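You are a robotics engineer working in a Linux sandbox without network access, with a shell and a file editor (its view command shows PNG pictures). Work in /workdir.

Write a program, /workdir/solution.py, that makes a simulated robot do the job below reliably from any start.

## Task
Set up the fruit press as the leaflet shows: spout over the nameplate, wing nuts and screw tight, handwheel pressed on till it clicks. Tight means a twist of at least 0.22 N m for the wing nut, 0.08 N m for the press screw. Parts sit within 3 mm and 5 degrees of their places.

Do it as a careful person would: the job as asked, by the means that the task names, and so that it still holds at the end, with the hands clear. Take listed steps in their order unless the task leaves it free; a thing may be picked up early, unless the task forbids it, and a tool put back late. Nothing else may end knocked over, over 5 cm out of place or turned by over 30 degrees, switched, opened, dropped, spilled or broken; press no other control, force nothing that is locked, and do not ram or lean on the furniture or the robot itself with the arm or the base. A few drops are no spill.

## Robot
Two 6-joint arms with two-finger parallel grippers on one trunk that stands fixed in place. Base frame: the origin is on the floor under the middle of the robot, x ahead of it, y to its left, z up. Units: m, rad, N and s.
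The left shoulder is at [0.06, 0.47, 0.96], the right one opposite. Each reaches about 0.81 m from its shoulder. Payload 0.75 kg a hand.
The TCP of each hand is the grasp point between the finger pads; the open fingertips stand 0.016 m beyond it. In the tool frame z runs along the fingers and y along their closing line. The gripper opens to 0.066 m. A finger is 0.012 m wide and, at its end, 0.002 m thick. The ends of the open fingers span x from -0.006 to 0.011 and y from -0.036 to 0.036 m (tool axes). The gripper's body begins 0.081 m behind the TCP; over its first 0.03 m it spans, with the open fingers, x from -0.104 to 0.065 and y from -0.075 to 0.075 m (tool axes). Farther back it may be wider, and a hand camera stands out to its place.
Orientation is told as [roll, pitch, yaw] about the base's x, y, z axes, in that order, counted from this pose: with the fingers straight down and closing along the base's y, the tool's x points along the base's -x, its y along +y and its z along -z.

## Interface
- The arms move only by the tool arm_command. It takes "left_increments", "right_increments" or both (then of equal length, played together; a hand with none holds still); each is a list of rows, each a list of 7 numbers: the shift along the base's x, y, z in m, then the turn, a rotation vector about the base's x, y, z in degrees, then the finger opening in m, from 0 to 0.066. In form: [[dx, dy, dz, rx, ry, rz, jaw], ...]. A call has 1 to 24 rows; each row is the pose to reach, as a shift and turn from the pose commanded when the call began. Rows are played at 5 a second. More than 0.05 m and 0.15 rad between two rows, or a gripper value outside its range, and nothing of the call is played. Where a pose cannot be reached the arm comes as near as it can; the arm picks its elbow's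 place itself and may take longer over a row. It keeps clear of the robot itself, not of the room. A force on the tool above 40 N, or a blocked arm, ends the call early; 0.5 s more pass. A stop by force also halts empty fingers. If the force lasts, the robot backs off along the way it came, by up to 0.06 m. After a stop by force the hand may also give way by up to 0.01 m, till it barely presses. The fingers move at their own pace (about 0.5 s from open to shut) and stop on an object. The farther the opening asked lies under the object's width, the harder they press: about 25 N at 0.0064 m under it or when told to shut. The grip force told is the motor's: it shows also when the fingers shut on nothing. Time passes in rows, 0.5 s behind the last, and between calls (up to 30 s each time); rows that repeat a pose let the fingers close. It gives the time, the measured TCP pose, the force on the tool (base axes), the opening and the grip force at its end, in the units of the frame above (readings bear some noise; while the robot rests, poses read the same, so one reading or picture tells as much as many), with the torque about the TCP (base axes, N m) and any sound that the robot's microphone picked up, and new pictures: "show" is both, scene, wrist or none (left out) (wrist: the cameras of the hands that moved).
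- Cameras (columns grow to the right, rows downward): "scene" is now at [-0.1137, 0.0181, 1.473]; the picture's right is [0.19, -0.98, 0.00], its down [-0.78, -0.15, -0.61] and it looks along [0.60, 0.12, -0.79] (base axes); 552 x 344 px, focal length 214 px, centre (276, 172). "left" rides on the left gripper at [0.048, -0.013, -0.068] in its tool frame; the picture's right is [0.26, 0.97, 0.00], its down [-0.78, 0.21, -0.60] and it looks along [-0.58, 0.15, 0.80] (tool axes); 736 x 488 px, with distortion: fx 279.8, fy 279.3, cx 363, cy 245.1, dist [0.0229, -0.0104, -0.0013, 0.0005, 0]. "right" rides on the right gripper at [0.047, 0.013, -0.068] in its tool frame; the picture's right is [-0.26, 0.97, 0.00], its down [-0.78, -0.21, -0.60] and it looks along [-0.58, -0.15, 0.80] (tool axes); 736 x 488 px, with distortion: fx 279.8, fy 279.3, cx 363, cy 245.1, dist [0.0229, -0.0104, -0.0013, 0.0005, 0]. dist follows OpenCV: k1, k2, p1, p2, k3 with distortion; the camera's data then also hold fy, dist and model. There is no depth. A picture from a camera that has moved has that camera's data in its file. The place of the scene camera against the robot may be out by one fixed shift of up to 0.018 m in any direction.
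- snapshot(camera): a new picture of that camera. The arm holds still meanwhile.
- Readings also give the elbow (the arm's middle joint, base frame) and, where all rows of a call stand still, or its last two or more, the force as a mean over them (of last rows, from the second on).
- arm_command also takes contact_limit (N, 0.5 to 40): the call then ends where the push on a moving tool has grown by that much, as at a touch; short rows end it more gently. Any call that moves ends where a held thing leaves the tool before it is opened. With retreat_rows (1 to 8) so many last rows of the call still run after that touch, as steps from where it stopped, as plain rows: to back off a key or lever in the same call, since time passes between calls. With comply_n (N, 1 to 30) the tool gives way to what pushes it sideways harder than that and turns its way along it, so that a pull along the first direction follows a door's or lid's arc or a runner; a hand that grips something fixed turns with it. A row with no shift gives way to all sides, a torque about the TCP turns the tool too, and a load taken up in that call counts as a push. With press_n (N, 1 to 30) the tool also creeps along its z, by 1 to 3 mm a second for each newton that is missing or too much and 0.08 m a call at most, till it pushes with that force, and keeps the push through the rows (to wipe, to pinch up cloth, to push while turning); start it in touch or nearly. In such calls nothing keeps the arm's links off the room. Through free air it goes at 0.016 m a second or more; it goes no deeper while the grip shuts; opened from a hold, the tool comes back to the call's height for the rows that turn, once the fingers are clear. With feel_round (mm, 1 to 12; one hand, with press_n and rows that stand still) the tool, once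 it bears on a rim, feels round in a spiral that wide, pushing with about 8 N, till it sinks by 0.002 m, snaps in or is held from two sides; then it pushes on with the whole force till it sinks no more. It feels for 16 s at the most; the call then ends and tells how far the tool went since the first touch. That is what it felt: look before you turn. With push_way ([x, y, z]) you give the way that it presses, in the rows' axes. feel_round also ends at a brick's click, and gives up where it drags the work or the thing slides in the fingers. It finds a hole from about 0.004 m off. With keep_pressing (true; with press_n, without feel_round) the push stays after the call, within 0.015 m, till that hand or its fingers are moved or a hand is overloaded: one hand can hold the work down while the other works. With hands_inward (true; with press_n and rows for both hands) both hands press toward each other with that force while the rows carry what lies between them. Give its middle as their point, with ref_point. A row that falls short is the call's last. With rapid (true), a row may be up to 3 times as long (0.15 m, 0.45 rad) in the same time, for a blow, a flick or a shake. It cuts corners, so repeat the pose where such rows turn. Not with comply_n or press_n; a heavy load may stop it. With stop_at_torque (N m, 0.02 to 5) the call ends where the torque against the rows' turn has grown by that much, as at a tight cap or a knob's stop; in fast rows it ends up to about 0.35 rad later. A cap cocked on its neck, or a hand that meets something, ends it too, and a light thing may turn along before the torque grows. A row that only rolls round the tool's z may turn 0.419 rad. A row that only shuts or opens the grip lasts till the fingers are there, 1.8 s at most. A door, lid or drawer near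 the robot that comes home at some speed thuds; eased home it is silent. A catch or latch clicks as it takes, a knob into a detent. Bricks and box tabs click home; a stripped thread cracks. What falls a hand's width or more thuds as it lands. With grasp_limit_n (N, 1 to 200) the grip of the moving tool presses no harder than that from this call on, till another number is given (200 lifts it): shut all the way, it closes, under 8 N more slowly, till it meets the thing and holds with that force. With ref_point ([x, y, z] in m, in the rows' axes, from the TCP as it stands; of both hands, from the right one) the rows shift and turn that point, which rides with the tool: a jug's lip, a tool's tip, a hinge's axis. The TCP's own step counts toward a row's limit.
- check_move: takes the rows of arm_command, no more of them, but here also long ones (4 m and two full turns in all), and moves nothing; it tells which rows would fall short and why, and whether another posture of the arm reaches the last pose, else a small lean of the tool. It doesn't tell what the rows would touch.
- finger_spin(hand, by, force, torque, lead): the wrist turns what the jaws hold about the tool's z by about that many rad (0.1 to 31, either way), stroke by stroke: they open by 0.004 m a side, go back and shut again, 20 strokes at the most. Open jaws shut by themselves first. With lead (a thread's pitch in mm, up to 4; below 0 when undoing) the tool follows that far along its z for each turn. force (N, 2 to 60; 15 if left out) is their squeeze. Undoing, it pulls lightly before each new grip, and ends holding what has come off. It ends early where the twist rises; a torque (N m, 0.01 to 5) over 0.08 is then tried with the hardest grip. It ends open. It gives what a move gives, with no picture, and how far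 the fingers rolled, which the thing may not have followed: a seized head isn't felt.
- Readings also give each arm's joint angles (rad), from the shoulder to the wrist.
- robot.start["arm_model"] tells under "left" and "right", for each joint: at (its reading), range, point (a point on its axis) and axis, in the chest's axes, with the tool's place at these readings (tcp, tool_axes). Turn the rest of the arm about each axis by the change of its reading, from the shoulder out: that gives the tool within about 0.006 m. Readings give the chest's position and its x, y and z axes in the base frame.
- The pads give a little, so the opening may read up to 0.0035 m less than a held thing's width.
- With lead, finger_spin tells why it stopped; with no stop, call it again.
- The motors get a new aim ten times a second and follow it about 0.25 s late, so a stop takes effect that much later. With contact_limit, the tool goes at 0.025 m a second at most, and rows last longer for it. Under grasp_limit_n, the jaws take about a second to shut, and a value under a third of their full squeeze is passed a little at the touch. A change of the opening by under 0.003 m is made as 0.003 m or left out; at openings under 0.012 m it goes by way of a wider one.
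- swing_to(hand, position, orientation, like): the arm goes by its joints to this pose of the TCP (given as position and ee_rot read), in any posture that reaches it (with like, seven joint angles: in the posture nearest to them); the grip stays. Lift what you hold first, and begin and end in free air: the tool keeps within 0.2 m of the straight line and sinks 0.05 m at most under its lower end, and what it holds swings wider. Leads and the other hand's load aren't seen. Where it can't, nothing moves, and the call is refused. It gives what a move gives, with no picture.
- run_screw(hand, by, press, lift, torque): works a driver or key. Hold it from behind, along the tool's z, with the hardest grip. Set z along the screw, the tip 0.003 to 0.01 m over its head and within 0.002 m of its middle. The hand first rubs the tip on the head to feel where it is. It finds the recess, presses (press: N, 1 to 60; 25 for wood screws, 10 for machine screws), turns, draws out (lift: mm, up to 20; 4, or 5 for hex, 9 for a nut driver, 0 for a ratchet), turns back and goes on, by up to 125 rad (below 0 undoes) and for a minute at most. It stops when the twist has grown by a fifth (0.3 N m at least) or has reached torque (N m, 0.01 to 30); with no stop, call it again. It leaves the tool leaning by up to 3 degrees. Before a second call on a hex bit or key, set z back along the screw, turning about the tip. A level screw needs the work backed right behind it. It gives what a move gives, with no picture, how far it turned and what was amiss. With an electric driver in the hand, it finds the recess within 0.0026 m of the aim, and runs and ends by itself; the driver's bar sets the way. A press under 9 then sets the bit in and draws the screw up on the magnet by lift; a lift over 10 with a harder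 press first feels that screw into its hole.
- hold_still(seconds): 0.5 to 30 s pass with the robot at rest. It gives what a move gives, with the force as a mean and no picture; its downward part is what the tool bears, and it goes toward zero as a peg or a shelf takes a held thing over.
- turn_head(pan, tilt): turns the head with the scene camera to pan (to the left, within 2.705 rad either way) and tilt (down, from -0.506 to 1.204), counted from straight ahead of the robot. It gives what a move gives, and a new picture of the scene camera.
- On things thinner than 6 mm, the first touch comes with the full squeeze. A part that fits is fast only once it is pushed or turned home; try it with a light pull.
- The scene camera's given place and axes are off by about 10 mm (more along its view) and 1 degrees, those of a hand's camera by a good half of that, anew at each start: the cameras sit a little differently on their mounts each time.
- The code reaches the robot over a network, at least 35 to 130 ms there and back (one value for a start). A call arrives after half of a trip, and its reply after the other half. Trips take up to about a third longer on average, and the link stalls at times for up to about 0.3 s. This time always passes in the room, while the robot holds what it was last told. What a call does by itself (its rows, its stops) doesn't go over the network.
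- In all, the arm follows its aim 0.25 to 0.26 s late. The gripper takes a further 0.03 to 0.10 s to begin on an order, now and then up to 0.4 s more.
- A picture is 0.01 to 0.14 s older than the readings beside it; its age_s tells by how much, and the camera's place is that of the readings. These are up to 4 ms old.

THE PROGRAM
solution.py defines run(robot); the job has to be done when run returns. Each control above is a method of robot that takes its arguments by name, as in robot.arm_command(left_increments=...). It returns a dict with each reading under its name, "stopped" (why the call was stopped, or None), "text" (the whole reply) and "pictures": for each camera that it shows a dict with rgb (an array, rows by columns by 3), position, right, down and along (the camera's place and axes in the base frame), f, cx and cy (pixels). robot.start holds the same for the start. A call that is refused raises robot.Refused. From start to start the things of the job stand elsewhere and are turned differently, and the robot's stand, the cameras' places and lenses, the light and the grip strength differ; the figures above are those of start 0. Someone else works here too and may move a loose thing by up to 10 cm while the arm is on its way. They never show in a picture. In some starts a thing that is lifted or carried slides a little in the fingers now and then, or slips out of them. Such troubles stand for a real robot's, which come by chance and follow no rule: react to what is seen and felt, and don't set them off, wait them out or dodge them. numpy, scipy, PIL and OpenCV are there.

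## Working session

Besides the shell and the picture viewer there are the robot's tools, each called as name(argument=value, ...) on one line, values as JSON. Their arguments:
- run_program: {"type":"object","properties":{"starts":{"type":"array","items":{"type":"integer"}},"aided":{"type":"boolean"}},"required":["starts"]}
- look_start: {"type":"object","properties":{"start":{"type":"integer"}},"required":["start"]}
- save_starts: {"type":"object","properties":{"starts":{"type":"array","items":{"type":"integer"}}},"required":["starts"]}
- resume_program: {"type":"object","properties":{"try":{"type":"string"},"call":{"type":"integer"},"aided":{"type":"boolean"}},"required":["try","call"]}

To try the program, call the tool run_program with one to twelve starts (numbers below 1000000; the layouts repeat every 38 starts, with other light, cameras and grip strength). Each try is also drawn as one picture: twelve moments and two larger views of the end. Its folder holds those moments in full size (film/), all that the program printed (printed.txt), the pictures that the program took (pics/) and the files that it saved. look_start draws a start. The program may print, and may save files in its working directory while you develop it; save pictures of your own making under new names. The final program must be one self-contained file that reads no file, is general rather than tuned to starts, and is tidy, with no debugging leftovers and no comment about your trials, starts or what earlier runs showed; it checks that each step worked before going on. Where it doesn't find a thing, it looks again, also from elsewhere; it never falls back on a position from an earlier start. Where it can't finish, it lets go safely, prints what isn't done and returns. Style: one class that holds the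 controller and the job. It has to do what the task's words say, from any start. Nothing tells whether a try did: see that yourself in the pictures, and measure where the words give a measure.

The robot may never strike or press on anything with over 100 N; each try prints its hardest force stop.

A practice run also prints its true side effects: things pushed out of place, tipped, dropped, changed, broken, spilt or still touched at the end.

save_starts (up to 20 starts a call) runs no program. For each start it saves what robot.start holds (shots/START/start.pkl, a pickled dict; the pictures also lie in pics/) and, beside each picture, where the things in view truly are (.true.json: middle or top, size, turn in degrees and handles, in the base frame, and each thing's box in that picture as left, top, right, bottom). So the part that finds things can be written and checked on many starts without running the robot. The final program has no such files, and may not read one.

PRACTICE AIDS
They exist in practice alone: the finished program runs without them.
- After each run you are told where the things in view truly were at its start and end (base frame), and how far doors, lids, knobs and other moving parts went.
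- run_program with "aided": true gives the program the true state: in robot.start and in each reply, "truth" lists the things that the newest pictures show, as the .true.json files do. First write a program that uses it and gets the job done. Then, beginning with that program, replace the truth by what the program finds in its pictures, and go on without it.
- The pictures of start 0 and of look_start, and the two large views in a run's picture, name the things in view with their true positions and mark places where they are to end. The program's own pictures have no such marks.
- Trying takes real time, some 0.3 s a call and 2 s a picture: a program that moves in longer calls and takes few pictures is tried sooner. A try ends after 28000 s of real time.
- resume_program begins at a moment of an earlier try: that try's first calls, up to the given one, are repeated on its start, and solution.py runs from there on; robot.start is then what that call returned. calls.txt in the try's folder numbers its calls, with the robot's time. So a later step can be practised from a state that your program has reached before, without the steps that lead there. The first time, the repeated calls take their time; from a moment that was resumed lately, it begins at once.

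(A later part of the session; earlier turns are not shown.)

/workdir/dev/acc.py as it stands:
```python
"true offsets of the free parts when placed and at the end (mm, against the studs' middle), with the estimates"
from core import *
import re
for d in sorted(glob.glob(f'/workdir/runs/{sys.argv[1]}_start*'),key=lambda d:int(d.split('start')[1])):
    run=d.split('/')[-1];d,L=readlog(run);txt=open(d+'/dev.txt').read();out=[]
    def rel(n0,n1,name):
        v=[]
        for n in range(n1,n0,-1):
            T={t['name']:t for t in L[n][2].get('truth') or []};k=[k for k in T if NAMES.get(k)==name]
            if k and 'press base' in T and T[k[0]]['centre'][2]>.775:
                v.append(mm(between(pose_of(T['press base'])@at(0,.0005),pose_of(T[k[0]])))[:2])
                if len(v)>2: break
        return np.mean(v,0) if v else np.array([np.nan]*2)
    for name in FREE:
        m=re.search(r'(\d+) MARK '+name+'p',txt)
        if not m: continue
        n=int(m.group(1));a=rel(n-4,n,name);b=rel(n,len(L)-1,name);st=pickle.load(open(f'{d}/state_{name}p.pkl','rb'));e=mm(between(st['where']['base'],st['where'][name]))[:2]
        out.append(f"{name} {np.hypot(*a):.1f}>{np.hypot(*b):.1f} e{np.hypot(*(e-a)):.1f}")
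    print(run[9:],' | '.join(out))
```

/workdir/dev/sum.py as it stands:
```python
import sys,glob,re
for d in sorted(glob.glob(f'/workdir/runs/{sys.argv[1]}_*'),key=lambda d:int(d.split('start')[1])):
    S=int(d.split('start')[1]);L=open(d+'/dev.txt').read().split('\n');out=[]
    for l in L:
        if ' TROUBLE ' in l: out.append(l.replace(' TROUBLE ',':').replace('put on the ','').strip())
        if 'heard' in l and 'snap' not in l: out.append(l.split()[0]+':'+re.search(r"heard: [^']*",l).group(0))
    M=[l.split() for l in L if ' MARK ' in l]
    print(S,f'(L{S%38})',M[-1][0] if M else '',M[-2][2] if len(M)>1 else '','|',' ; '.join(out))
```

run_program(starts=[1000,1003,1004,1007,1008,340,341,342,343,344,345,346], aided=true)

```text
start 1000: the program ran to its end; ended at 1435 s after 925 calls; force stops 0; side effects: none; picture: runs/045_start1000/film.png
truly, at the start (base frame, m): press base middle [0.522, 0.006, 0.833], turned -91.0 degrees; juice pan middle [0.568, 0.414, 0.752], turned 41.0 degrees; slatted basket middle [0.694, -0.235, 0.775], turned -50.0 degrees; apple pulp bag middle [0.565, -0.419, 0.77], turned -12.0 degrees; pressing plate middle [0.366, 0.413, 0.763], turned -95.0 degrees; thrust block middle [0.383, 0.214, 0.753], turned 167.0 degrees; press beam middle [0.337, -0.029, 0.752], turned -70.0 degrees; wing nut middle [0.656, 0.143, 0.75], turned -120.0 degrees; wing nut middle [0.487, -0.213, 0.75], turned 157.0 degrees; press screw middle [0.46, -0.346, 0.751], turned 45.0 degrees; handwheel middle [0.343, -0.408, 0.75], turned -37.0 degrees; screw holder middle [0.446, -0.275, 0.765], turned -90.0 degrees
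truly, at the end (base frame, m): press base middle [0.38, -0.045, 0.833], turned -90.0 degrees; juice pan middle [0.365, -0.044, 0.782], turned -90.0 degrees; slatted basket middle [0.381, -0.044, 0.809], turned -61.0 degrees; apple pulp bag middle [0.381, -0.045, 0.804], turned 17.0 degrees; pressing plate middle [0.38, -0.043, 0.839], turned 79.0 degrees; thrust block middle [0.38, -0.043, 0.865], turned 108.0 degrees; press beam middle [0.381, -0.045, 0.902], turned -89.0 degrees; wing nut middle [0.379, 0.055, 0.916], turned 107.0 degrees; wing nut middle [0.381, -0.145, 0.916], turned -124.0 degrees; press screw middle [0.381, -0.045, 0.913], turned 165.0 degrees; handwheel middle [0.381, -0.045, 0.944], turned 8.0 degrees; screw holder middle [0.446, -0.275, 0.765], turned -90.0 degrees
The fruit press is set up.

start 1003: the program ran to its end; ended at 1600 s after 1040 calls; force stops 0; side effects: none; picture: runs/045_start1003/film.png
truly, at the start (base frame, m): press base middle [0.58, -0.104, 0.833], turned -90.0 degrees; juice pan middle [0.633, 0.193, 0.752], turned -89.0 degrees; slatted basket middle [0.611, -0.341, 0.775], turned -142.0 degrees; apple pulp bag middle [0.608, -0.535, 0.77], turned 101.0 degrees; pressing plate middle [0.513, 0.378, 0.763], turned 8.0 degrees; thrust block middle [0.473, 0.091, 0.753], turned -21.0 degrees; press beam middle [0.407, -0.162, 0.752], turned -87.0 degrees; wing nut middle [0.439, -0.001, 0.75], turned 35.0 degrees; wing nut middle [0.45, -0.608, 0.75], turned -117.0 degrees; press screw middle [0.414, -0.367, 0.751], turned -74.0 degrees; handwheel middle [0.462, -0.484, 0.75], turned -50.0 degrees; screw holder middle [0.496, -0.375, 0.765], turned -90.0 degrees
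truly, at the end (base frame, m): press base middle [0.39, -0.053, 0.833], turned -89.0 degrees; juice pan middle [0.375, -0.053, 0.782], turned -89.0 degrees; slatted basket middle [0.392, -0.053, 0.809], turned -77.0 degrees; apple pulp bag middle [0.391, -0.053, 0.804], turned 131.0 degrees; pressing plate middle [0.391, -0.052, 0.839], turned -24.0 degrees; thrust block middle [0.391, -0.052, 0.865], turned -32.0 degrees; press beam middle [0.391, -0.052, 0.902], turned -88.0 degrees; wing nut middle [0.393, -0.153, 0.916], turned 2.0 degrees; wing nut middle [0.388, 0.047, 0.916], turned -133.0 degrees; press screw middle [0.391, -0.052, 0.913], turned -44.0 degrees; handwheel middle [0.391, -0.052, 0.944], turned -5.0 degrees; screw holder middle [0.496, -0.375, 0.765], turned -90.0 degrees
The fruit press is set up.

start 1004: the program ran to its end; ended at 1483 s after 887 calls; force stops 0; side effects: none; picture: runs/045_start1004/film.png
truly, at the start (base frame, m): press base middle [0.466, 0.028, 0.833], turned -91.0 degrees; juice pan middle [0.574, 0.345, 0.752], turned 2.0 degrees; slatted basket middle [0.618, -0.191, 0.775], turned 106.0 degrees; apple pulp bag middle [0.646, -0.415, 0.77], turned 122.0 degrees; pressing plate middle [0.441, 0.507, 0.763], turned -134.0 degrees; thrust block middle [0.453, 0.241, 0.753], turned 67.0 degrees; press beam middle [0.333, 0.062, 0.752], turned 94.0 degrees; wing nut middle [0.399, -0.144, 0.75], turned -135.0 degrees; wing nut middle [0.606, 0.049, 0.75], turned -29.0 degrees; press screw middle [0.444, -0.398, 0.751], turned -164.0 degrees; handwheel middle [0.368, -0.231, 0.75], turned 56.0 degrees; screw holder middle [0.446, -0.275, 0.765], turned -90.0 degrees
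truly, at the end (base frame, m): press base middle [0.33, 0.039, 0.833], turned -87.0 degrees; juice pan middle [0.316, 0.038, 0.782], turned -87.0 degrees; slatted basket middle [0.33, 0.039, 0.809], turned 93.0 degrees; pressing plate middle [0.331, 0.038, 0.839], turned 168.0 degrees; thrust block middle [0.331, 0.039, 0.865], turned 14.0 degrees; press beam middle [0.33, 0.039, 0.902], turned 93.0 degrees; wing nut middle [0.335, -0.061, 0.916], turned 178.0 degrees; wing nut middle [0.325, 0.139, 0.916], turned 157.0 degrees; press screw middle [0.33, 0.039, 0.913], turned -132.0 degrees; handwheel middle [0.33, 0.039, 0.944], turned 118.0 degrees; screw holder middle [0.446, -0.275, 0.765], turned -90.0 degrees
The fruit press is set up.

start 1007: the program ran to its end; ended at 1467 s after 961 calls; force stops 0; side effects: none; picture: runs/045_start1007/film.png
truly, at the start (base frame, m): press base middle [0.517, 0.009, 0.833], turned -96.0 degrees; juice pan middle [0.54, 0.262, 0.752], turned -167.0 degrees; slatted basket middle [0.32, -0.436, 0.775], turned 76.0 degrees; apple pulp bag middle [0.629, -0.44, 0.77], turned 105.0 degrees; pressing plate middle [0.515, 0.446, 0.763], turned 83.0 degrees; thrust block middle [0.362, 0.278, 0.753], turned 60.0 degrees; press beam middle [0.272, 0.129, 0.752], turned -84.0 degrees; wing nut middle [0.363, 0.171, 0.75], turned 66.0 degrees; wing nut middle [0.355, -0.05, 0.75], turned 71.0 degrees; press screw middle [0.269, -0.242, 0.751], turned -116.0 degrees; handwheel middle [0.532, -0.542, 0.75], turned -107.0 degrees; screw holder middle [0.296, -0.274, 0.765], turned -129.0 degrees
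truly, at the end (base frame, m): press base middle [0.409, -0.051, 0.833], turned -84.0 degrees; juice pan middle [0.394, -0.053, 0.782], turned -84.0 degrees; slatted basket middle [0.41, -0.05, 0.809], turned 158.0 degrees; apple pulp bag middle [0.409, -0.051, 0.804], turned 143.0 degrees; pressing plate middle [0.409, -0.05, 0.839], turned -108.0 degrees; thrust block middle [0.41, -0.05, 0.865], turned 96.0 degrees; press beam middle [0.409, -0.052, 0.902], turned 96.0 degrees; wing nut middle [0.398, 0.048, 0.916], turned -144.0 degrees; wing nut middle [0.419, -0.151, 0.916], turned -34.0 degrees; press screw middle [0.409, -0.052, 0.913], turned -158.0 degrees; handwheel middle [0.409, -0.052, 0.944], turned -41.0 degrees; screw holder middle [0.293, -0.275, 0.765], turned -126.0 degrees
The fruit press is set up.

start 1008: the program ran to its end; ended at 1593 s after 990 calls; force stops 0; side effects: none; picture: runs/045_start1008/film.png
truly, at the start (base frame, m): press base middle [0.55, 0.028, 0.833], turned -116.0 degrees; juice pan middle [0.542, 0.321, 0.752], turned -95.0 degrees; slatted basket middle [0.612, -0.301, 0.775], turned 164.0 degrees; apple pulp bag middle [0.675, -0.441, 0.77], turned 145.0 degrees; pressing plate middle [0.391, 0.425, 0.763], turned 91.0 degrees; thrust block middle [0.363, 0.319, 0.753], turned -109.0 degrees; press beam middle [0.337, 0.07, 0.752], turned -94.0 degrees; wing nut middle [0.321, 0.236, 0.75], turned -89.0 degrees; wing nut middle [0.368, -0.121, 0.75], turned -138.0 degrees; press screw middle [0.37, -0.189, 0.751], turned -178.0 degrees; handwheel middle [0.432, -0.389, 0.75], turned -15.0 degrees; screw holder middle [0.446, -0.275, 0.765], turned -90.0 degrees
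truly, at the end (base frame, m): press base middle [0.34, 0.055, 0.833], turned -97.0 degrees; juice pan middle [0.325, 0.056, 0.782], turned -97.0 degrees; slatted basket middle [0.34, 0.055, 0.809], turned -144.0 degrees; pressing plate middle [0.341, 0.054, 0.839], turned 50.0 degrees; thrust block middle [0.341, 0.054, 0.865], turned -135.0 degrees; press beam middle [0.34, 0.054, 0.902], turned -97.0 degrees; wing nut middle [0.351, 0.154, 0.916], turned 115.0 degrees; wing nut middle [0.328, -0.044, 0.916], turned -139.0 degrees; press screw middle [0.34, 0.054, 0.913], turned 174.0 degrees; handwheel middle [0.34, 0.054, 0.944], turned 99.0 degrees; screw holder middle [0.446, -0.275, 0.765], turned -90.0 degrees
put on the basket: the basket is not held as it should be
The fruit press is set up.

start 340: the program ran to its end; ended at 2199 s after 858 calls; force stops 0; side effects: press plate is still touched; picture: runs/045_start340/film.png
truly, at the start (base frame, m): press base middle [0.507, 0.048, 0.833], turned 65.0 degrees; juice pan middle [0.516, 0.388, 0.752], turned -74.0 degrees; slatted basket middle [0.621, -0.204, 0.775], turned 160.0 degrees; apple pulp bag middle [0.531, -0.336, 0.77], turned -2.0 degrees; pressing plate middle [0.341, 0.344, 0.763], turned 50.0 degrees; thrust block middle [0.301, 0.109, 0.753], turned 143.0 degrees; press beam middle [0.37, -0.152, 0.752], turned -5.0 degrees; wing nut middle [0.249, 0.288, 0.75], turned -62.0 degrees; wing nut middle [0.269, -0.203, 0.75], turned 177.0 degrees; press screw middle [0.294, 0.027, 0.751], turned 132.0 degrees; handwheel middle [0.354, -0.388, 0.75], turned 148.0 degrees; screw holder middle [0.396, -0.225, 0.765], turned -90.0 degrees
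truly, at the end (base frame, m): press base middle [0.423, -0.049, 0.833], turned 85.0 degrees; juice pan middle [0.437, -0.05, 0.782], turned 84.0 degrees; slatted basket middle [0.233, 0.047, 0.775], turned -129.0 degrees; apple pulp bag middle [0.531, -0.336, 0.77], turned -2.0 degrees; thrust block middle [0.39, 0.28, 0.753], turned -168.0 degrees; press beam middle [0.407, -0.342, 0.752], turned 135.0 degrees; wing nut middle [0.33, -0.081, 0.75], turned 80.0 degrees; press screw middle [0.315, 0.042, 0.751], turned 116.0 degrees; screw holder middle [0.396, -0.225, 0.765], turned -90.0 degrees
put on the basket: not found: basket
put on the basket: not found: basket
clear it: the arm was stopped on its way
clear it: the arm was stopped on its way
clear it: the arm was stopped on its way
clear it: the arm was stopped on its way
clear it: the arm was stopped on its way
clear it: the arm was stopped on its way
get nut1: not found: nut1
get nut1: the arm was stopped on its way
clear it: the arm was stopped on its way
clear it: the arm was stopped on its way
get nut2: the nut2 could not be fetched
get nut2: the arm was stopped on its way
clear it: the arm was stopped on its way
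clear it: the arm was stopped on its way
get screw: the screw could not be fetched
get screw: the arm was stopped on its way
clear it: the arm was stopped on its way
clear it: the arm was stopped on its way
get wheel: the wheel could not be fetched
get wheel: the arm was stopped on its way
clear it: the arm was stopped on its way
clear it: the arm was stopped on its way
withdraw: the arm was stopped on its way
withdraw: the arm was stopped on its way

start 341: the program ran to its end; ended at 1746 s after 970 calls; force stops 0; side effects: none; picture: runs/045_start341/film.png
truly, at the start (base frame, m): press base middle [0.479, 0.042, 0.833], turned 170.0 degrees; juice pan middle [0.536, 0.332, 0.752], turned -166.0 degrees; slatted basket middle [0.537, -0.163, 0.775], turned -84.0 degrees; apple pulp bag middle [0.303, -0.141, 0.77], turned 170.0 degrees; pressing plate middle [0.306, 0.509, 0.763], turned 38.0 degrees; thrust block middle [0.293, 0.274, 0.753], turned -29.0 degrees; press beam middle [0.277, 0.073, 0.752], turned -75.0 degrees; wing nut middle [0.367, 0.315, 0.75], turned 159.0 degrees; wing nut middle [0.405, -0.326, 0.75], turned 60.0 degrees; press screw middle [0.604, -0.288, 0.751], turned -55.0 degrees; handwheel middle [0.421, -0.156, 0.75], turned 87.0 degrees; screw holder middle [0.396, -0.225, 0.765], turned -90.0 degrees
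truly, at the end (base frame, m): press base middle [0.348, 0.044, 0.833], turned 124.0 degrees; juice pan middle [0.361, 0.052, 0.782], turned 125.0 degrees; slatted basket middle [0.347, 0.044, 0.809], turned 147.0 degrees; apple pulp bag middle [0.348, 0.043, 0.804], turned -145.0 degrees; pressing plate middle [0.49, 0.402, 0.764], turned 156.0 degrees; thrust block middle [0.362, 0.16, 0.783], turned 15.0 degrees; press beam middle [0.496, 0.451, 0.752], turned 0.0 degrees; wing nut middle [0.472, 0.115, 0.749], turned 43.0 degrees; wing nut middle [0.291, -0.16, 0.75], turned 104.0 degrees; press screw middle [0.606, -0.288, 0.751], turned -54.0 degrees; handwheel middle [0.448, -0.341, 0.75], turned -117.0 degrees; screw holder middle [0.396, -0.225, 0.765], turned -90.0 degrees
put on the basket: the basket is not held as it should be
put on the plate: not found: plate
put on the plate: not found: plate
get block: not found: block
get block: not found: block
get nut1: there is no way to take the toppled nut1
get nut1: there is no way to take the toppled nut1

start 342: the program ran to its end; ended at 2885 s after 1076 calls; force stops 0; side effects: press block on the floor; press screw was dropped, not set down; press basket was dropped, not set down; press wheel was dropped, not set down; picture: runs/045_start342/film.png
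truly, at the start (base frame, m): press base middle [0.58, 0.089, 0.833], turned -100.0 degrees; juice pan middle [0.633, 0.355, 0.752], turned 106.0 degrees; slatted basket middle [0.67, -0.123, 0.775], turned -87.0 degrees; apple pulp bag middle [0.675, -0.282, 0.77], turned 57.0 degrees; pressing plate middle [0.631, 0.525, 0.763], turned 24.0 degrees; thrust block middle [0.44, 0.34, 0.753], turned 38.0 degrees; press beam middle [0.412, 0.063, 0.752], turned -98.0 degrees; wing nut middle [0.43, 0.501, 0.75], turned -102.0 degrees; wing nut middle [0.482, -0.371, 0.75], turned -67.0 degrees; press screw middle [0.555, -0.255, 0.751], turned 173.0 degrees; handwheel middle [0.436, -0.142, 0.75], turned 169.0 degrees
truly, at the end (base frame, m): press base middle [0.423, 0.063, 0.833], turned -100.0 degrees; juice pan middle [0.408, 0.065, 0.782], turned -100.0 degrees; slatted basket middle [0.765, 0.166, 0.792], turned -129.0 degrees; apple pulp bag middle [0.675, -0.282, 0.77], turned 57.0 degrees; pressing plate middle [0.629, 0.497, 0.763], turned 24.0 degrees; press beam middle [0.463, 0.449, 0.752], turned 1.0 degrees; wing nut middle [0.4, 0.497, 0.748], turned -72.0 degrees; wing nut middle [0.491, -0.397, 0.75], turned -55.0 degrees; press screw middle [0.488, -0.083, 0.773], turned -174.0 degrees; handwheel middle [0.425, 0.063, 0.784], turned -157.0 degrees
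put on the basket: not found: basket
put on the basket: not found: basket
get block: not found: block
get block: not found: block
get nut1: not found: nut1
get nut1: not found: nut1
get screw: not found: screw
get screw: not found: screw
get wheel: the hand was stopped

start 343: the program ran to its end; ended at 1337 s after 764 calls; force stops 0; side effects: press plate on the floor; press wheel was dropped, not set down; press screw was dropped, not set down; press plate was dropped, not set down; picture: runs/045_start343/film.png
truly, at the start (base frame, m): press base middle [0.517, -0.043, 0.833], turned -94.0 degrees; juice pan middle [0.581, 0.215, 0.752], turned -60.0 degrees; slatted basket middle [0.33, -0.384, 0.775], turned -169.0 degrees; apple pulp bag middle [0.566, -0.452, 0.77], turned -21.0 degrees; pressing plate middle [0.497, 0.39, 0.763], turned -71.0 degrees; thrust block middle [0.391, 0.279, 0.753], turned -103.0 degrees; press beam middle [0.352, 0.0, 0.752], turned -99.0 degrees; wing nut middle [0.366, 0.39, 0.75], turned -120.0 degrees; wing nut middle [0.592, -0.339, 0.75], turned 37.0 degrees; press screw middle [0.366, -0.217, 0.751], turned -87.0 degrees; handwheel middle [0.405, -0.501, 0.75], turned 62.0 degrees; screw holder middle [0.446, -0.325, 0.765], turned -90.0 degrees
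truly, at the end (base frame, m): 
put on the plate: not found: plate
put on the plate: not found: plate
get nut2: there is no way to carry the nut2
get nut2: there is no way to carry the nut2

start 344: the program ran to its end; ended at 3918 s after 1201 calls; force stops 1, the hardest at 44 N; side effects: none; picture: runs/045_start344/film.png
truly, at the start (base frame, m): press base middle [0.519, 0.024, 0.833], turned 106.0 degrees; juice pan middle [0.526, 0.358, 0.752], turned 165.0 degrees; slatted basket middle [0.424, -0.214, 0.775], turned 32.0 degrees; apple pulp bag middle [0.58, -0.381, 0.77], turned -79.0 degrees; pressing plate middle [0.329, 0.408, 0.763], turned 174.0 degrees; thrust block middle [0.334, 0.309, 0.753], turned -134.0 degrees; press beam middle [0.301, 0.027, 0.752], turned -89.0 degrees; wing nut middle [0.342, 0.211, 0.75], turned 28.0 degrees; wing nut middle [0.453, -0.412, 0.75], turned -7.0 degrees; press screw middle [0.296, -0.438, 0.751], turned 91.0 degrees; handwheel middle [0.296, -0.279, 0.75], turned 5.0 degrees; screw holder middle [0.396, -0.325, 0.765], turned -90.0 degrees
truly, at the end (base frame, m): press base middle [0.363, 0.017, 0.833], turned 86.0 degrees; juice pan middle [0.378, 0.015, 0.782], turned 86.0 degrees; slatted basket middle [0.28, -0.158, 0.792], turned -97.0 degrees; apple pulp bag middle [0.58, -0.381, 0.77], turned -79.0 degrees; pressing plate middle [0.579, 0.366, 0.763], turned 101.0 degrees; thrust block middle [0.415, 0.377, 0.765], turned 152.0 degrees; press beam middle [0.532, 0.232, 0.752], turned 0.0 degrees; wing nut middle [0.369, 0.026, 0.784], turned 145.0 degrees; wing nut middle [0.392, -0.443, 0.75], turned -24.0 degrees; press screw middle [0.319, 0.124, 0.803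], turned -113.0 degrees; handwheel middle [0.239, 0.038, 0.75], turned -120.0 degrees; screw holder middle [0.396, -0.323, 0.765], turned -87.0 degrees
put on the basket: not found: basket
put on the basket: not found: basket
get block: not found: block
get block: not found: block
get screw: not found: screw
get screw: not found: screw
get wheel: the hand was stopped
get wheel: there is no way to carry the wheel
get wheel: there is no way to carry the wheel

start 345: the program ran to its end; ended at 1903 s after 950 calls; force stops 0; side effects: press wheel on the floor; press bag is still touched; press block is still touched; press screw was dropped, not set down; press plate was dropped, not set down; press wheel was dropped, not set down; picture: runs/045_start345/film.png
truly, at the start (base frame, m): press base middle [0.472, -0.047, 0.833], turned -94.0 degrees; juice pan middle [0.5, 0.214, 0.752], turned -94.0 degrees; slatted basket middle [0.543, -0.264, 0.775], turned -104.0 degrees; apple pulp bag middle [0.608, -0.479, 0.77], turned -80.0 degrees; pressing plate middle [0.306, 0.26, 0.763], turned -142.0 degrees; thrust block middle [0.513, 0.42, 0.753], turned 62.0 degrees; press beam middle [0.319, 0.003, 0.752], turned -87.0 degrees; wing nut middle [0.393, -0.245, 0.75], turned 51.0 degrees; wing nut middle [0.336, -0.397, 0.75], turned 137.0 degrees; press screw middle [0.279, -0.245, 0.751], turned 129.0 degrees; handwheel middle [0.315, -0.487, 0.75], turned -1.0 degrees; screw holder middle [0.396, -0.325, 0.765], turned -90.0 degrees; fruit press leaflet middle [0.765, -0.035, 0.873], turned -87.0 degrees
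truly, at the end (base frame, m): press base middle [0.408, -0.058, 0.833], turned -84.0 degrees; juice pan middle [0.394, -0.059, 0.782], turned -84.0 degrees; slatted basket middle [0.408, -0.057, 0.809], turned -141.0 degrees; apple pulp bag middle [0.213, 0.037, 0.769], turned -142.0 degrees; pressing plate middle [0.455, 0.07, 0.793], turned 76.0 degrees; press beam middle [0.525, 0.335, 0.752], turned -22.0 degrees; wing nut middle [0.447, 0.145, 0.75], turned -54.0 degrees; wing nut middle [0.524, -0.368, 0.75], turned -127.0 degrees; press screw middle [0.509, -0.13, 0.751], turned 86.0 degrees; screw holder middle [0.396, -0.325, 0.765], turned -90.0 degrees
put on the bag: not found: bag
put on the bag: not found: bag
get block: the arm was stopped on its way
get block: the arm was stopped on its way
get screw: the fingers do not get round the screw
get screw: the fingers do not get round the screw
get wheel: not found: wheel
get wheel: the arm was stopped on its way

start 346: the program ran to its end; ended at 2108 s after 1138 calls; force stops 0; side effects: press wheel on the floor; press wheel was dropped, not set down; press screw was dropped, not set down; picture: runs/045_start346/film.png
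truly, at the start (base frame, m): press base middle [0.545, 0.11, 0.833], turned 179.0 degrees; juice pan middle [0.567, 0.346, 0.752], turned -70.0 degrees; slatted basket middle [0.563, -0.133, 0.775], turned 79.0 degrees; apple pulp bag middle [0.591, -0.344, 0.77], turned 70.0 degrees; pressing plate middle [0.471, 0.524, 0.763], turned 61.0 degrees; thrust block middle [0.411, 0.34, 0.753], turned -18.0 degrees; press beam middle [0.355, 0.072, 0.752], turned 99.0 degrees; wing nut middle [0.312, 0.312, 0.75], turned 70.0 degrees; wing nut middle [0.325, -0.167, 0.75], turned 101.0 degrees; press screw middle [0.437, -0.346, 0.751], turned 159.0 degrees; handwheel middle [0.393, -0.145, 0.75], turned 31.0 degrees; screw holder middle [0.446, -0.225, 0.765], turned -90.0 degrees
truly, at the end (base frame, m): press base middle [0.362, 0.048, 0.833], turned 103.0 degrees; juice pan middle [0.376, 0.052, 0.782], turned 103.0 degrees; slatted basket middle [0.362, 0.048, 0.809], turned 121.0 degrees; apple pulp bag middle [0.362, 0.048, 0.804], turned 99.0 degrees; pressing plate middle [0.361, 0.049, 0.839], turned -90.0 degrees; thrust block middle [0.457, 0.52, 0.765], turned 2.0 degrees; press beam middle [0.379, 0.409, 0.752], turned -179.0 degrees; wing nut middle [0.466, 0.012, 0.753], turned -84.0 degrees; wing nut middle [0.586, -0.248, 0.75], turned -98.0 degrees; press screw middle [0.367, -0.341, 0.751], turned -43.0 degrees; screw holder middle [0.446, -0.225, 0.765], turned -90.0 degrees
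put on the block: the block could not be fetched
put on the block: not found: block
get nut1: there is no way to carry the nut1
get nut1: there is no way to carry the nut1
get nut2: the hand was stopped
get wheel: not found: wheel
get wheel: not found: wheel
```

```bash
cd /workdir; cp data/sol044.py solution.py; for d in runs/045_start34*; do echo "== $d"; grep -E " (DROP|OUT|GOT|RIGHT|TROUBLE) |MARK .*p " $d/dev.txt | cut -c1-150 | awk '{k=$2 $3 $4 $5 $6; if (k!=p) print; p=k}' | grep -v "clear it" | head -48; done | cut -c1-150
```

```text
== runs/045_start340
117 GOT pan
123 DROP pan over [ 0.25 -0.04  0.83] [([0.314, -0.085, 0.778], 18)]
170 MARK panp 328.7 [([0.5, 1.0, -1.0], 0.782, 0)]
181 GOT basket
186 DROP basket over [ 0.4  -0.1   0.93] [([0.269, -0.06, 0.792], 90)]
241 TROUBLE put on the basket not found: basket
316 OUT basket [([0.269, -0.06, 0.792], 90)]
328 GOT plate
334 DROP plate over [ 0.48 -0.    0.89] [([0.532, 0.021, 0.783], 34)]
366 GOT plate
388 GOT block
393 DROP block over [0.42 0.09 0.98] [([0.389, 0.28, 0.753], 0)]
422 GOT block
542 TROUBLE get nut1 not found: nut1
547 TROUBLE get nut1 the arm was stopped on its way
559 OUT nut1 []
619 TROUBLE get nut2 the nut2 could not be fetched
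624 TROUBLE get nut2 the arm was stopped on its way
636 OUT nut2 [([0.33, -0.081, 0.75], 0), ([0.269, -0.203, 0.75], 0)]
695 TROUBLE get screw the screw could not be fetched
700 TROUBLE get screw the arm was stopped on its way
712 OUT screw [([0.315, 0.042, 0.751], 79)]
831 TROUBLE get wheel the wheel could not be fetched
836 TROUBLE get wheel the arm was stopped on its way
848 OUT wheel []
853 TROUBLE withdraw the arm was stopped on its way
== runs/045_start341
178 GOT pan
183 DROP pan over [0.39 0.06 0.87] [([0.462, 0.104, 0.773], 15)]
227 MARK panp 396.2 [([-1.5, -1.1, 1.0], 0.782, 0)]
238 GOT basket
244 DROP basket over [ 0.28 -0.05  0.87] [([0.276, -0.034, 0.801], 46)]
272 TROUBLE put on the basket the basket is not held as it should be
325 MARK basketp 546.3 [([0.6, 0.8, 23.0], 0.809, 0)]
362 MARK bagp 590.3 [([-0.8, 0.6, 91.0], 0.804, 0)]
374 GOT plate
379 DROP plate over [0.39 0.09 0.91] [([0.49, 0.402, 0.764], 133)]
424 TROUBLE put on the plate not found: plate
477 OUT plate [([0.49, 0.402, 0.764], 133)]
488 GOT block
493 DROP block over [0.36 0.11 0.9 ] [([0.362, 0.16, 0.783], 180)]
558 TROUBLE get block not found: block
635 OUT block [([0.362, 0.16, 0.783], 180)]
645 GOT nut1
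650 DROP nut1 over [0.4  0.1  0.89] [([0.472, 0.115, 0.749], 90), ([0.405, -0.326, 0.75], 0)]
664 TROUBLE get nut1 there is no way to take the toppled nut1
676 OUT nut1 [([0.472, 0.115, 0.749], 90), ([0.405, -0.326, 0.75], 0)]
687 GOT nut2
693 DROP nut2 toss [ 0.31 -0.21  0.86] [([0.472, 0.115, 0.749], 90), ([0.289, -0.166, 0.75], 0)]
713 GOT nut2
719 DROP nut2 toss [ 0.31 -0.21  0.86] [([0.472, 0.115, 0.749], 90), ([0.289, -0.162, 0.75], 0)]
739 GOT nut2
772 GOT screw
774 TROUBLE the arm was stopped on its way
776 DROP screw over [ 0.31 -0.05  0.88] [([0.314, -0.052, 0.86], 1)]
809 GOT screw
842 GOT wheel
848 DROP wheel over [ 0.31 -0.03  0.88] [([0.287, -0.076, 0.75], 180)]
859 RIGHT wheel right 20.3 [180.  90.] [ 0.37 -0.32]
887 RIGHT wheel right 11.8 [90. 18.] [ 0.48 -0.13]
912 RIGHT wheel right 17.5 [180.  72.] [ 0.44 -0.33]
949 GOT wheel
== runs/045_start342
142 GOT pan
142 TROUBLE list index out of range
144 DROP pan over [0.57 0.29 0.79] [([0.63, 0.355, 0.78], 1)]
215 MARK panp 361.5 [([0.2, 0.9, 1.0], 0.782, 0)]
227 GOT basket
233 DROP basket over [ 0.43 -0.06  0.98] [([0.765, 0.166, 0.792], 90)]
306 TROUBLE put on the basket not found: basket
372 OUT basket [([0.765, 0.166, 0.792], 90)]
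385 GOT plate
386 TROUBLE the arm was stopped on its way
388 DROP plate over [0.63 0.45 0.85] [([0.629, 0.498, 0.763], 0)]
409 GOT plate
440 GOT block
445 DROP block over [0.4  0.12 0.94] [([-0.8, 0.517, 0.025], 93)]
510 TROUBLE get block not found: block
591 OUT block []
602 GOT nut1
603 TROUBLE the arm was stopped on its way
605 DROP nut1 over [0.44 0.5  0.8 ] [([0.4, 0.497, 0.748], 128), ([0.482, -0.371, 0.75], 0)]
655 TROUBLE get nut1 not found: nut1
713 OUT nut1 [([0.4, 0.497, 0.748], 128), ([0.482, -0.371, 0.75], 0)]
725 GOT nut2
730 DROP nut2 toss [ 0.44 -0.35  0.86] [([0.4, 0.497, 0.748], 128), ([0.553, -0.422, 0.749], 90)]
746 RIGHT nut2 right 11.9 [90. 18.] [ 0.41 -0.37]
784 GOT nut2
789 DROP nut2 toss [ 0.44 -0.35  0.87] [([0.4, 0.497, 0.748], 128), ([0.49, -0.397, 0.75], 0)]
810 GOT nut2
842 GOT screw
847 DROP screw over [ 0.48 -0.09  0.96] [([0.488, -0.083, 0.773], 0)]
912 TROUBLE get screw not found: screw
992 OUT screw [([0.488, -0.083, 0.773], 0)]
1004 TROUBLE get wheel the hand was stopped
1027 GOT wheel
1034 DROP wheel over [ 0.38 -0.    0.97] [([0.423, 0.062, 0.784], 180)]
1056 GOT wheel
== runs/045_start343
165 GOT pan
170 DROP pan over [0.43 0.16 0.88] [([0.486, 0.152, 0.768], 12)]
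218 MARK panp 391.6 [([0.1, -1.0, 0.0], 0.782, 0)]
230 GOT basket
235 DROP basket over [ 0.49 -0.11  0.88] [([0.48, -0.093, 0.801], 44)]
286 MARK basketp 500.1 [([1.1, -0.9, 115.0], 0.809, 0)]
334 MARK bagp 557.4 [([0.1, -1.0, 103.0], 0.804, 0)]
346 GOT plate
351 DROP plate over [0.36 0.08 0.98] [([0.264, 0.257, 0.023], 0)]
390 TROUBLE put on the plate not found: plate
432 OUT plate []
443 GOT block
448 DROP block over [0.43 0.04 0.91] [([0.431, 0.038, 0.795], 35)]
473 GOT block
509 GOT nut1
514 DROP nut1 over [0.46 0.16 0.83] [([0.461, 0.155, 0.766], 0), ([0.592, -0.339, 0.75], 0)]
536 GOT nut1
566 GOT nut2
572 DROP nut2 toss [ 0.51 -0.5   0.84] [([0.461, 0.152, 0.766], 0), ([0.569, -0.572, 0.749], 90)]
582 RIGHT nut2 right 11.8 [90. 18.] [ 0.42 -0.41]
618 GOT nut2
623 DROP nut2 toss [ 0.51 -0.5   0.85] []
631 TROUBLE get nut2 there is no way to carry the nut2
643 OUT nut2 []
655 GOT screw
661 DROP screw over [ 0.37 -0.16  0.96] []
684 GOT screw
715 GOT wheel
720 DROP wheel over [ 0.42 -0.13  0.96] []
743 GOT wheel
== runs/045_start344
159 GOT pan
160 TROUBLE the arm was stopped on its way
162 DROP pan over [0.51 0.42 0.93] [([0.521, 0.392, 0.752], 0)]
199 MARK panp 360.8 [([0.0, -0.0, 0.0], 0.782, 0)]
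211 GOT basket
212 TROUBLE the arm was stopped on its way
214 DROP basket over [ 0.41 -0.13  0.94] [([0.28, -0.193, 0.792], 90)]
282 TROUBLE put on the basket not found: basket
355 OUT basket [([0.28, -0.193, 0.792], 90)]
367 GOT plate
372 DROP plate over [0.45 0.14 0.91] [([0.456, 0.142, 0.784], 38)]
396 GOT plate
428 GOT block
433 DROP block over [0.45 0.14 0.92] [([0.552, 0.126, 0.753], 180)]
441 RIGHT block left 17.7 [180.  72.] [0.43 0.4 ]
519 TROUBLE get block not found: block
591 OUT block [([0.415, 0.377, 0.765], 93)]
601 GOT nut1
608 DROP nut1 over [0.36 0.03 0.91] [([0.365, 0.026, 0.784], 0), ([0.453, -0.412, 0.75], 0)]
630 GOT nut1
688 GOT nut2
694 DROP nut2 toss [ 0.48 -0.15  0.87] [([0.369, 0.026, 0.784], 0), ([0.49, -0.112, 0.75], 0)]
717 GOT nut2
723 DROP nut2 toss [ 0.4  -0.41  0.85] [([0.369, 0.026, 0.784], 0), ([0.403, -0.37, 0.75], 0)]
767 GOT nut2
797 GOT screw
803 DROP screw over [0.31 0.12 0.93] [([0.319, 0.124, 0.803], 0)]
999 TROUBLE get screw not found: screw
1147 OUT screw [([0.319, 0.124, 0.803], 0)]
1156 TROUBLE get wheel the hand was stopped
1174 GOT wheel
1179 DROP wheel over [0.3  0.04 0.86] [([0.239, 0.038, 0.75], 180)]
1188 TROUBLE get wheel there is no way to carry the wheel
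1200 OUT wheel [([0.239, 0.038, 0.75], 180)]
== runs/045_start345
110 GOT pan
115 DROP pan over [ 0.27 -0.06  0.85] [([0.314, -0.091, 0.779], 19)]
192 MARK panp 372.1 [([-0.5, 1.0, 0.0], 0.782, 0)]
203 GOT basket
209 DROP basket over [0.35 0.02 0.9 ] [([0.303, 0.066, 0.791], 21)]
256 MARK basketp 481.5 [([-0.9, 1.1, -57.0], 0.809, 0)]
266 GOT bag
272 DROP bag over [0.32 0.02 0.88] [([0.228, 0.033, 0.769], 141)]
337 TROUBLE put on the bag not found: bag
412 OUT bag [([0.228, 0.033, 0.769], 141)]
424 GOT plate
430 DROP plate over [0.44 0.07 0.99] [([0.456, 0.071, 0.793], 0)]
455 GOT plate
490 GOT block
496 DROP block over [ 0.32 -0.09  0.89] [([0.199, -0.197, 0.761], 73)]
538 TROUBLE get block the arm was stopped on its way
561 OUT block []
595 GOT nut1
601 DROP nut1 over [0.44 0.15 0.83] [([0.444, 0.147, 0.75], 0), ([0.336, -0.397, 0.75], 0)]
621 GOT nut1
654 GOT nut2
660 DROP nut2 toss [ 0.47 -0.44  0.84] [([0.447, 0.145, 0.75], 0), ([0.53, -0.403, 0.749], 90)]
674 RIGHT nut2 right 11.9 [90. 18.] [ 0.48 -0.44]
711 GOT nut2
717 DROP nut2 toss [ 0.47 -0.45  0.86] [([0.447, 0.145, 0.75], 0), ([0.525, -0.367, 0.75], 0)]
735 GOT nut2
766 GOT screw
771 DROP screw over [ 0.44 -0.11  0.96] [([0.509, -0.13, 0.751], 79)]
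793 TROUBLE get screw the fingers do not get round the screw
814 OUT screw [([0.509, -0.13, 0.751], 79)]
826 GOT wheel
832 DROP wheel over [ 0.44 -0.11  0.95] [([0.398, 0.425, 0.028], 90)]
889 TROUBLE get wheel not found: wheel
941 TROUBLE get wheel the arm was stopped on its way
949 OUT wheel []
== runs/045_start346
154 GOT pan
155 TROUBLE the arm was stopped on its way
157 DROP pan over [0.51 0.28 0.83] [([0.539, 0.332, 0.759], 7)]
199 MARK panp 366.5 [([0.7, 0.5, 0.0], 0.782, 0)]
217 GOT basket
222 DROP basket over [ 0.44 -0.1   0.88] [([0.492, -0.072, 0.79], 20)]
271 MARK basketp 482.1 [([0.0, 0.0, 18.0], 0.809, 0)]
308 MARK bagp 528.1 [([0.2, 1.0, -4.0], 0.804, 0)]
322 GOT plate
327 DROP plate over [0.43 0.16 0.89] [([0.44, 0.166, 0.783], 33)]
379 MARK platep 634.4 [([1.2, 0.7, 167.0], 0.839, 0)]
390 GOT block
395 DROP block over [0.37 0.13 0.96] [([0.743, 0.277, 0.753], 180)]
417 RIGHT block left 17.9 [180.  72.] [0.41 0.52]
445 RIGHT block left 17.0 [180.  72.] [0.46 0.54]
576 TROUBLE put on the block the block could not be fetched
646 OUT block [([0.457, 0.52, 0.765], 93)]
657 GOT nut1
662 DROP nut1 over [0.43 0.04 0.89] [([0.467, 0.008, 0.754], 39), ([0.325, -0.167, 0.75], 0)]
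711 TROUBLE get nut1 there is no way to carry the nut1
724 OUT nut1 [([0.467, 0.008, 0.754], 39), ([0.325, -0.167, 0.75], 0)]
735 TROUBLE get nut2 the hand was stopped
782 GOT nut2
788 DROP nut2 toss [ 0.57 -0.3   0.87] [([0.583, -0.239, 0.749], 90)]
798 RIGHT nut2 right 12.6 [90. 18.] [ 0.57 -0.3 ]
862 GOT nut2
868 DROP nut2 toss [ 0.57 -0.3   0.83] [([0.582, -0.248, 0.75], 0)]
890 GOT nut2
923 GOT screw
928 DROP screw over [ 0.45 -0.06  0.95] [([0.569, -0.021, 0.751], 79)]
978 GOT screw
1013 GOT wheel
1018 DROP wheel over [ 0.33 -0.01  0.93] [([0.253, -2.109, 0.028], 90)]
1071 TROUBLE get wheel not found: wheel
1137 OUT wheel []
```

```bash
cd /workdir/dev; python3 sum.py 045 2>&1 | head -60 | cut -c1-220; python3 acc.py 045 2>&1 | head -20 | cut -c1-200
```

```text
340 (L36) 422 blockg | 241:basket not found: basket ; 308:basket not found: basket ; 372:clear it the arm was stopped on its way ; 377:clear it the arm was stopped on its way ; 400:clear it the arm was stopped on its way
341 (L37) 970 itc | 272:basket the basket is not held as it should be ; 424:plate not found: plate ; 469:plate not found: plate ; 558:get block not found: block ; 627:get block not found: block ; 664:get nut1 there is no
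342 (L0) 1076 itc | 142:list index out of range ; 230:heard: thud ; 306:basket not found: basket ; 364:basket not found: basket ; 386:the arm was stopped on its way ; 442:heard: thud ; 443:heard: thud ; 510:get block not
343 (L1) 764 itc | 348:heard: thud ; 349:heard: thud, thud ; 390:plate not found: plate ; 426:plate not found: plate ; 620:heard: thud ; 631:get nut2 there is no way to carry the nut2 ; 637:get nut2 there is no way to ca
344 (L2) 1201 itc | 160:the arm was stopped on its way ; 212:the arm was stopped on its way ; 282:basket not found: basket ; 347:basket not found: basket ; 369:heard: thud ; 430:heard: thud ; 519:get block not found: blo
345 (L3) 950 itc | 337:bag not found: bag ; 403:bag not found: bag ; 427:heard: thud ; 538:get block the arm was stopped on its way ; 553:get block the arm was stopped on its way ; 714:heard: thud ; 793:get screw the fin
346 (L4) 1138 itc | 155:the arm was stopped on its way ; 576:block the block could not be fetched ; 638:block not found: block ; 711:get nut1 there is no way to carry the nut1 ; 718:get nut1 there is no way to carry the 
1000 (L12) 925 homep | 
1003 (L15) 1040 homep | 
1004 (L16) 887 homep | 
1007 (L19) 961 homep | 
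1008 (L20) 990 homep | 205:basket the basket is not held as it should be
340 pan 0.7>0.7 e0.6
341 pan 2.2>1.2 e1.0 | basket 0.7>0.7 e1.6 | bag 0.8>0.8 e1.3
342 pan 0.4>0.8 e0.9
343 pan 1.5>1.6 e1.3 | basket 1.8>1.1 e1.8 | bag 1.5>1.5 e0.7
344 pan 0.5>1.1 e0.9
345 pan 0.7>0.7 e1.1 | basket 1.1>1.1 e0.4
346 pan 0.7>0.7 e0.1 | basket 0.5>0.5 e0.6 | bag 0.5>0.5 e0.6 | plate 1.2>1.2 e0.5
1000 pan 1.5>1.1 e1.7 | basket 1.1>1.1 e0.5 | bag 1.1>0.5 e0.4 | plate 1.1>2.1 e0.6 | block 1.1>2.1 e0.8
1003 pan 0.7>0.6 e0.2 | basket 1.1>1.5 e1.2 | bag 1.1>0.5 e0.9 | plate 0.5>1.1 e0.9 | block 1.1>1.1 e0.7
1004 pan 0.6>0.6 e0.1 | basket 0.5>0.5 e0.2 | bag 1.1>1.1 e0.3 | plate 0.5>1.2 e0.7 | block 0.5>0.5 e0.4
1007 pan 0.6>0.7 e0.7 | basket 0.5>1.1 e0.6 | bag 0.5>0.5 e1.2 | plate 1.1>1.1 e0.9 | block 1.1>1.1 e0.2
1008 pan 0.6>0.9 e0.9 | basket 0.5>0.5 e0.4 | bag 1.5>1.5 e0.1 | plate 0.5>1.1 e0.2 | block 1.1>1.1 e1.5
```

```bash
cd /workdir; ls; wc -l src/*; ls runs | tail -30
```

```text
data
dev
pics
runs
shots
solution.py
src
start0
   283 src/a_geom.py
    26 src/b_grip.py
   190 src/b_parts.py
   186 src/c_cam.py
    38 src/d_const.py
   397 src/e_ctl.py
   326 src/e_find.py
   266 src/f_skill.py
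   205 src/f_tow.py
   312 src/g_job.py
  2229 total
043_start317
043_start320
043_start323
043_start326
043_start329
043_start336
044_start1000
044_start1001
044_start1002
044_start1003
044_start1004
044_start1005
044_start1006
044_start1007
044_start1008
044_start1009
044_start1010
044_start1011
045_start1000
045_start1003
045_start1004
045_start1007
045_start1008
045_start340
045_start341
045_start342
045_start343
045_start344
045_start345
045_start346
```

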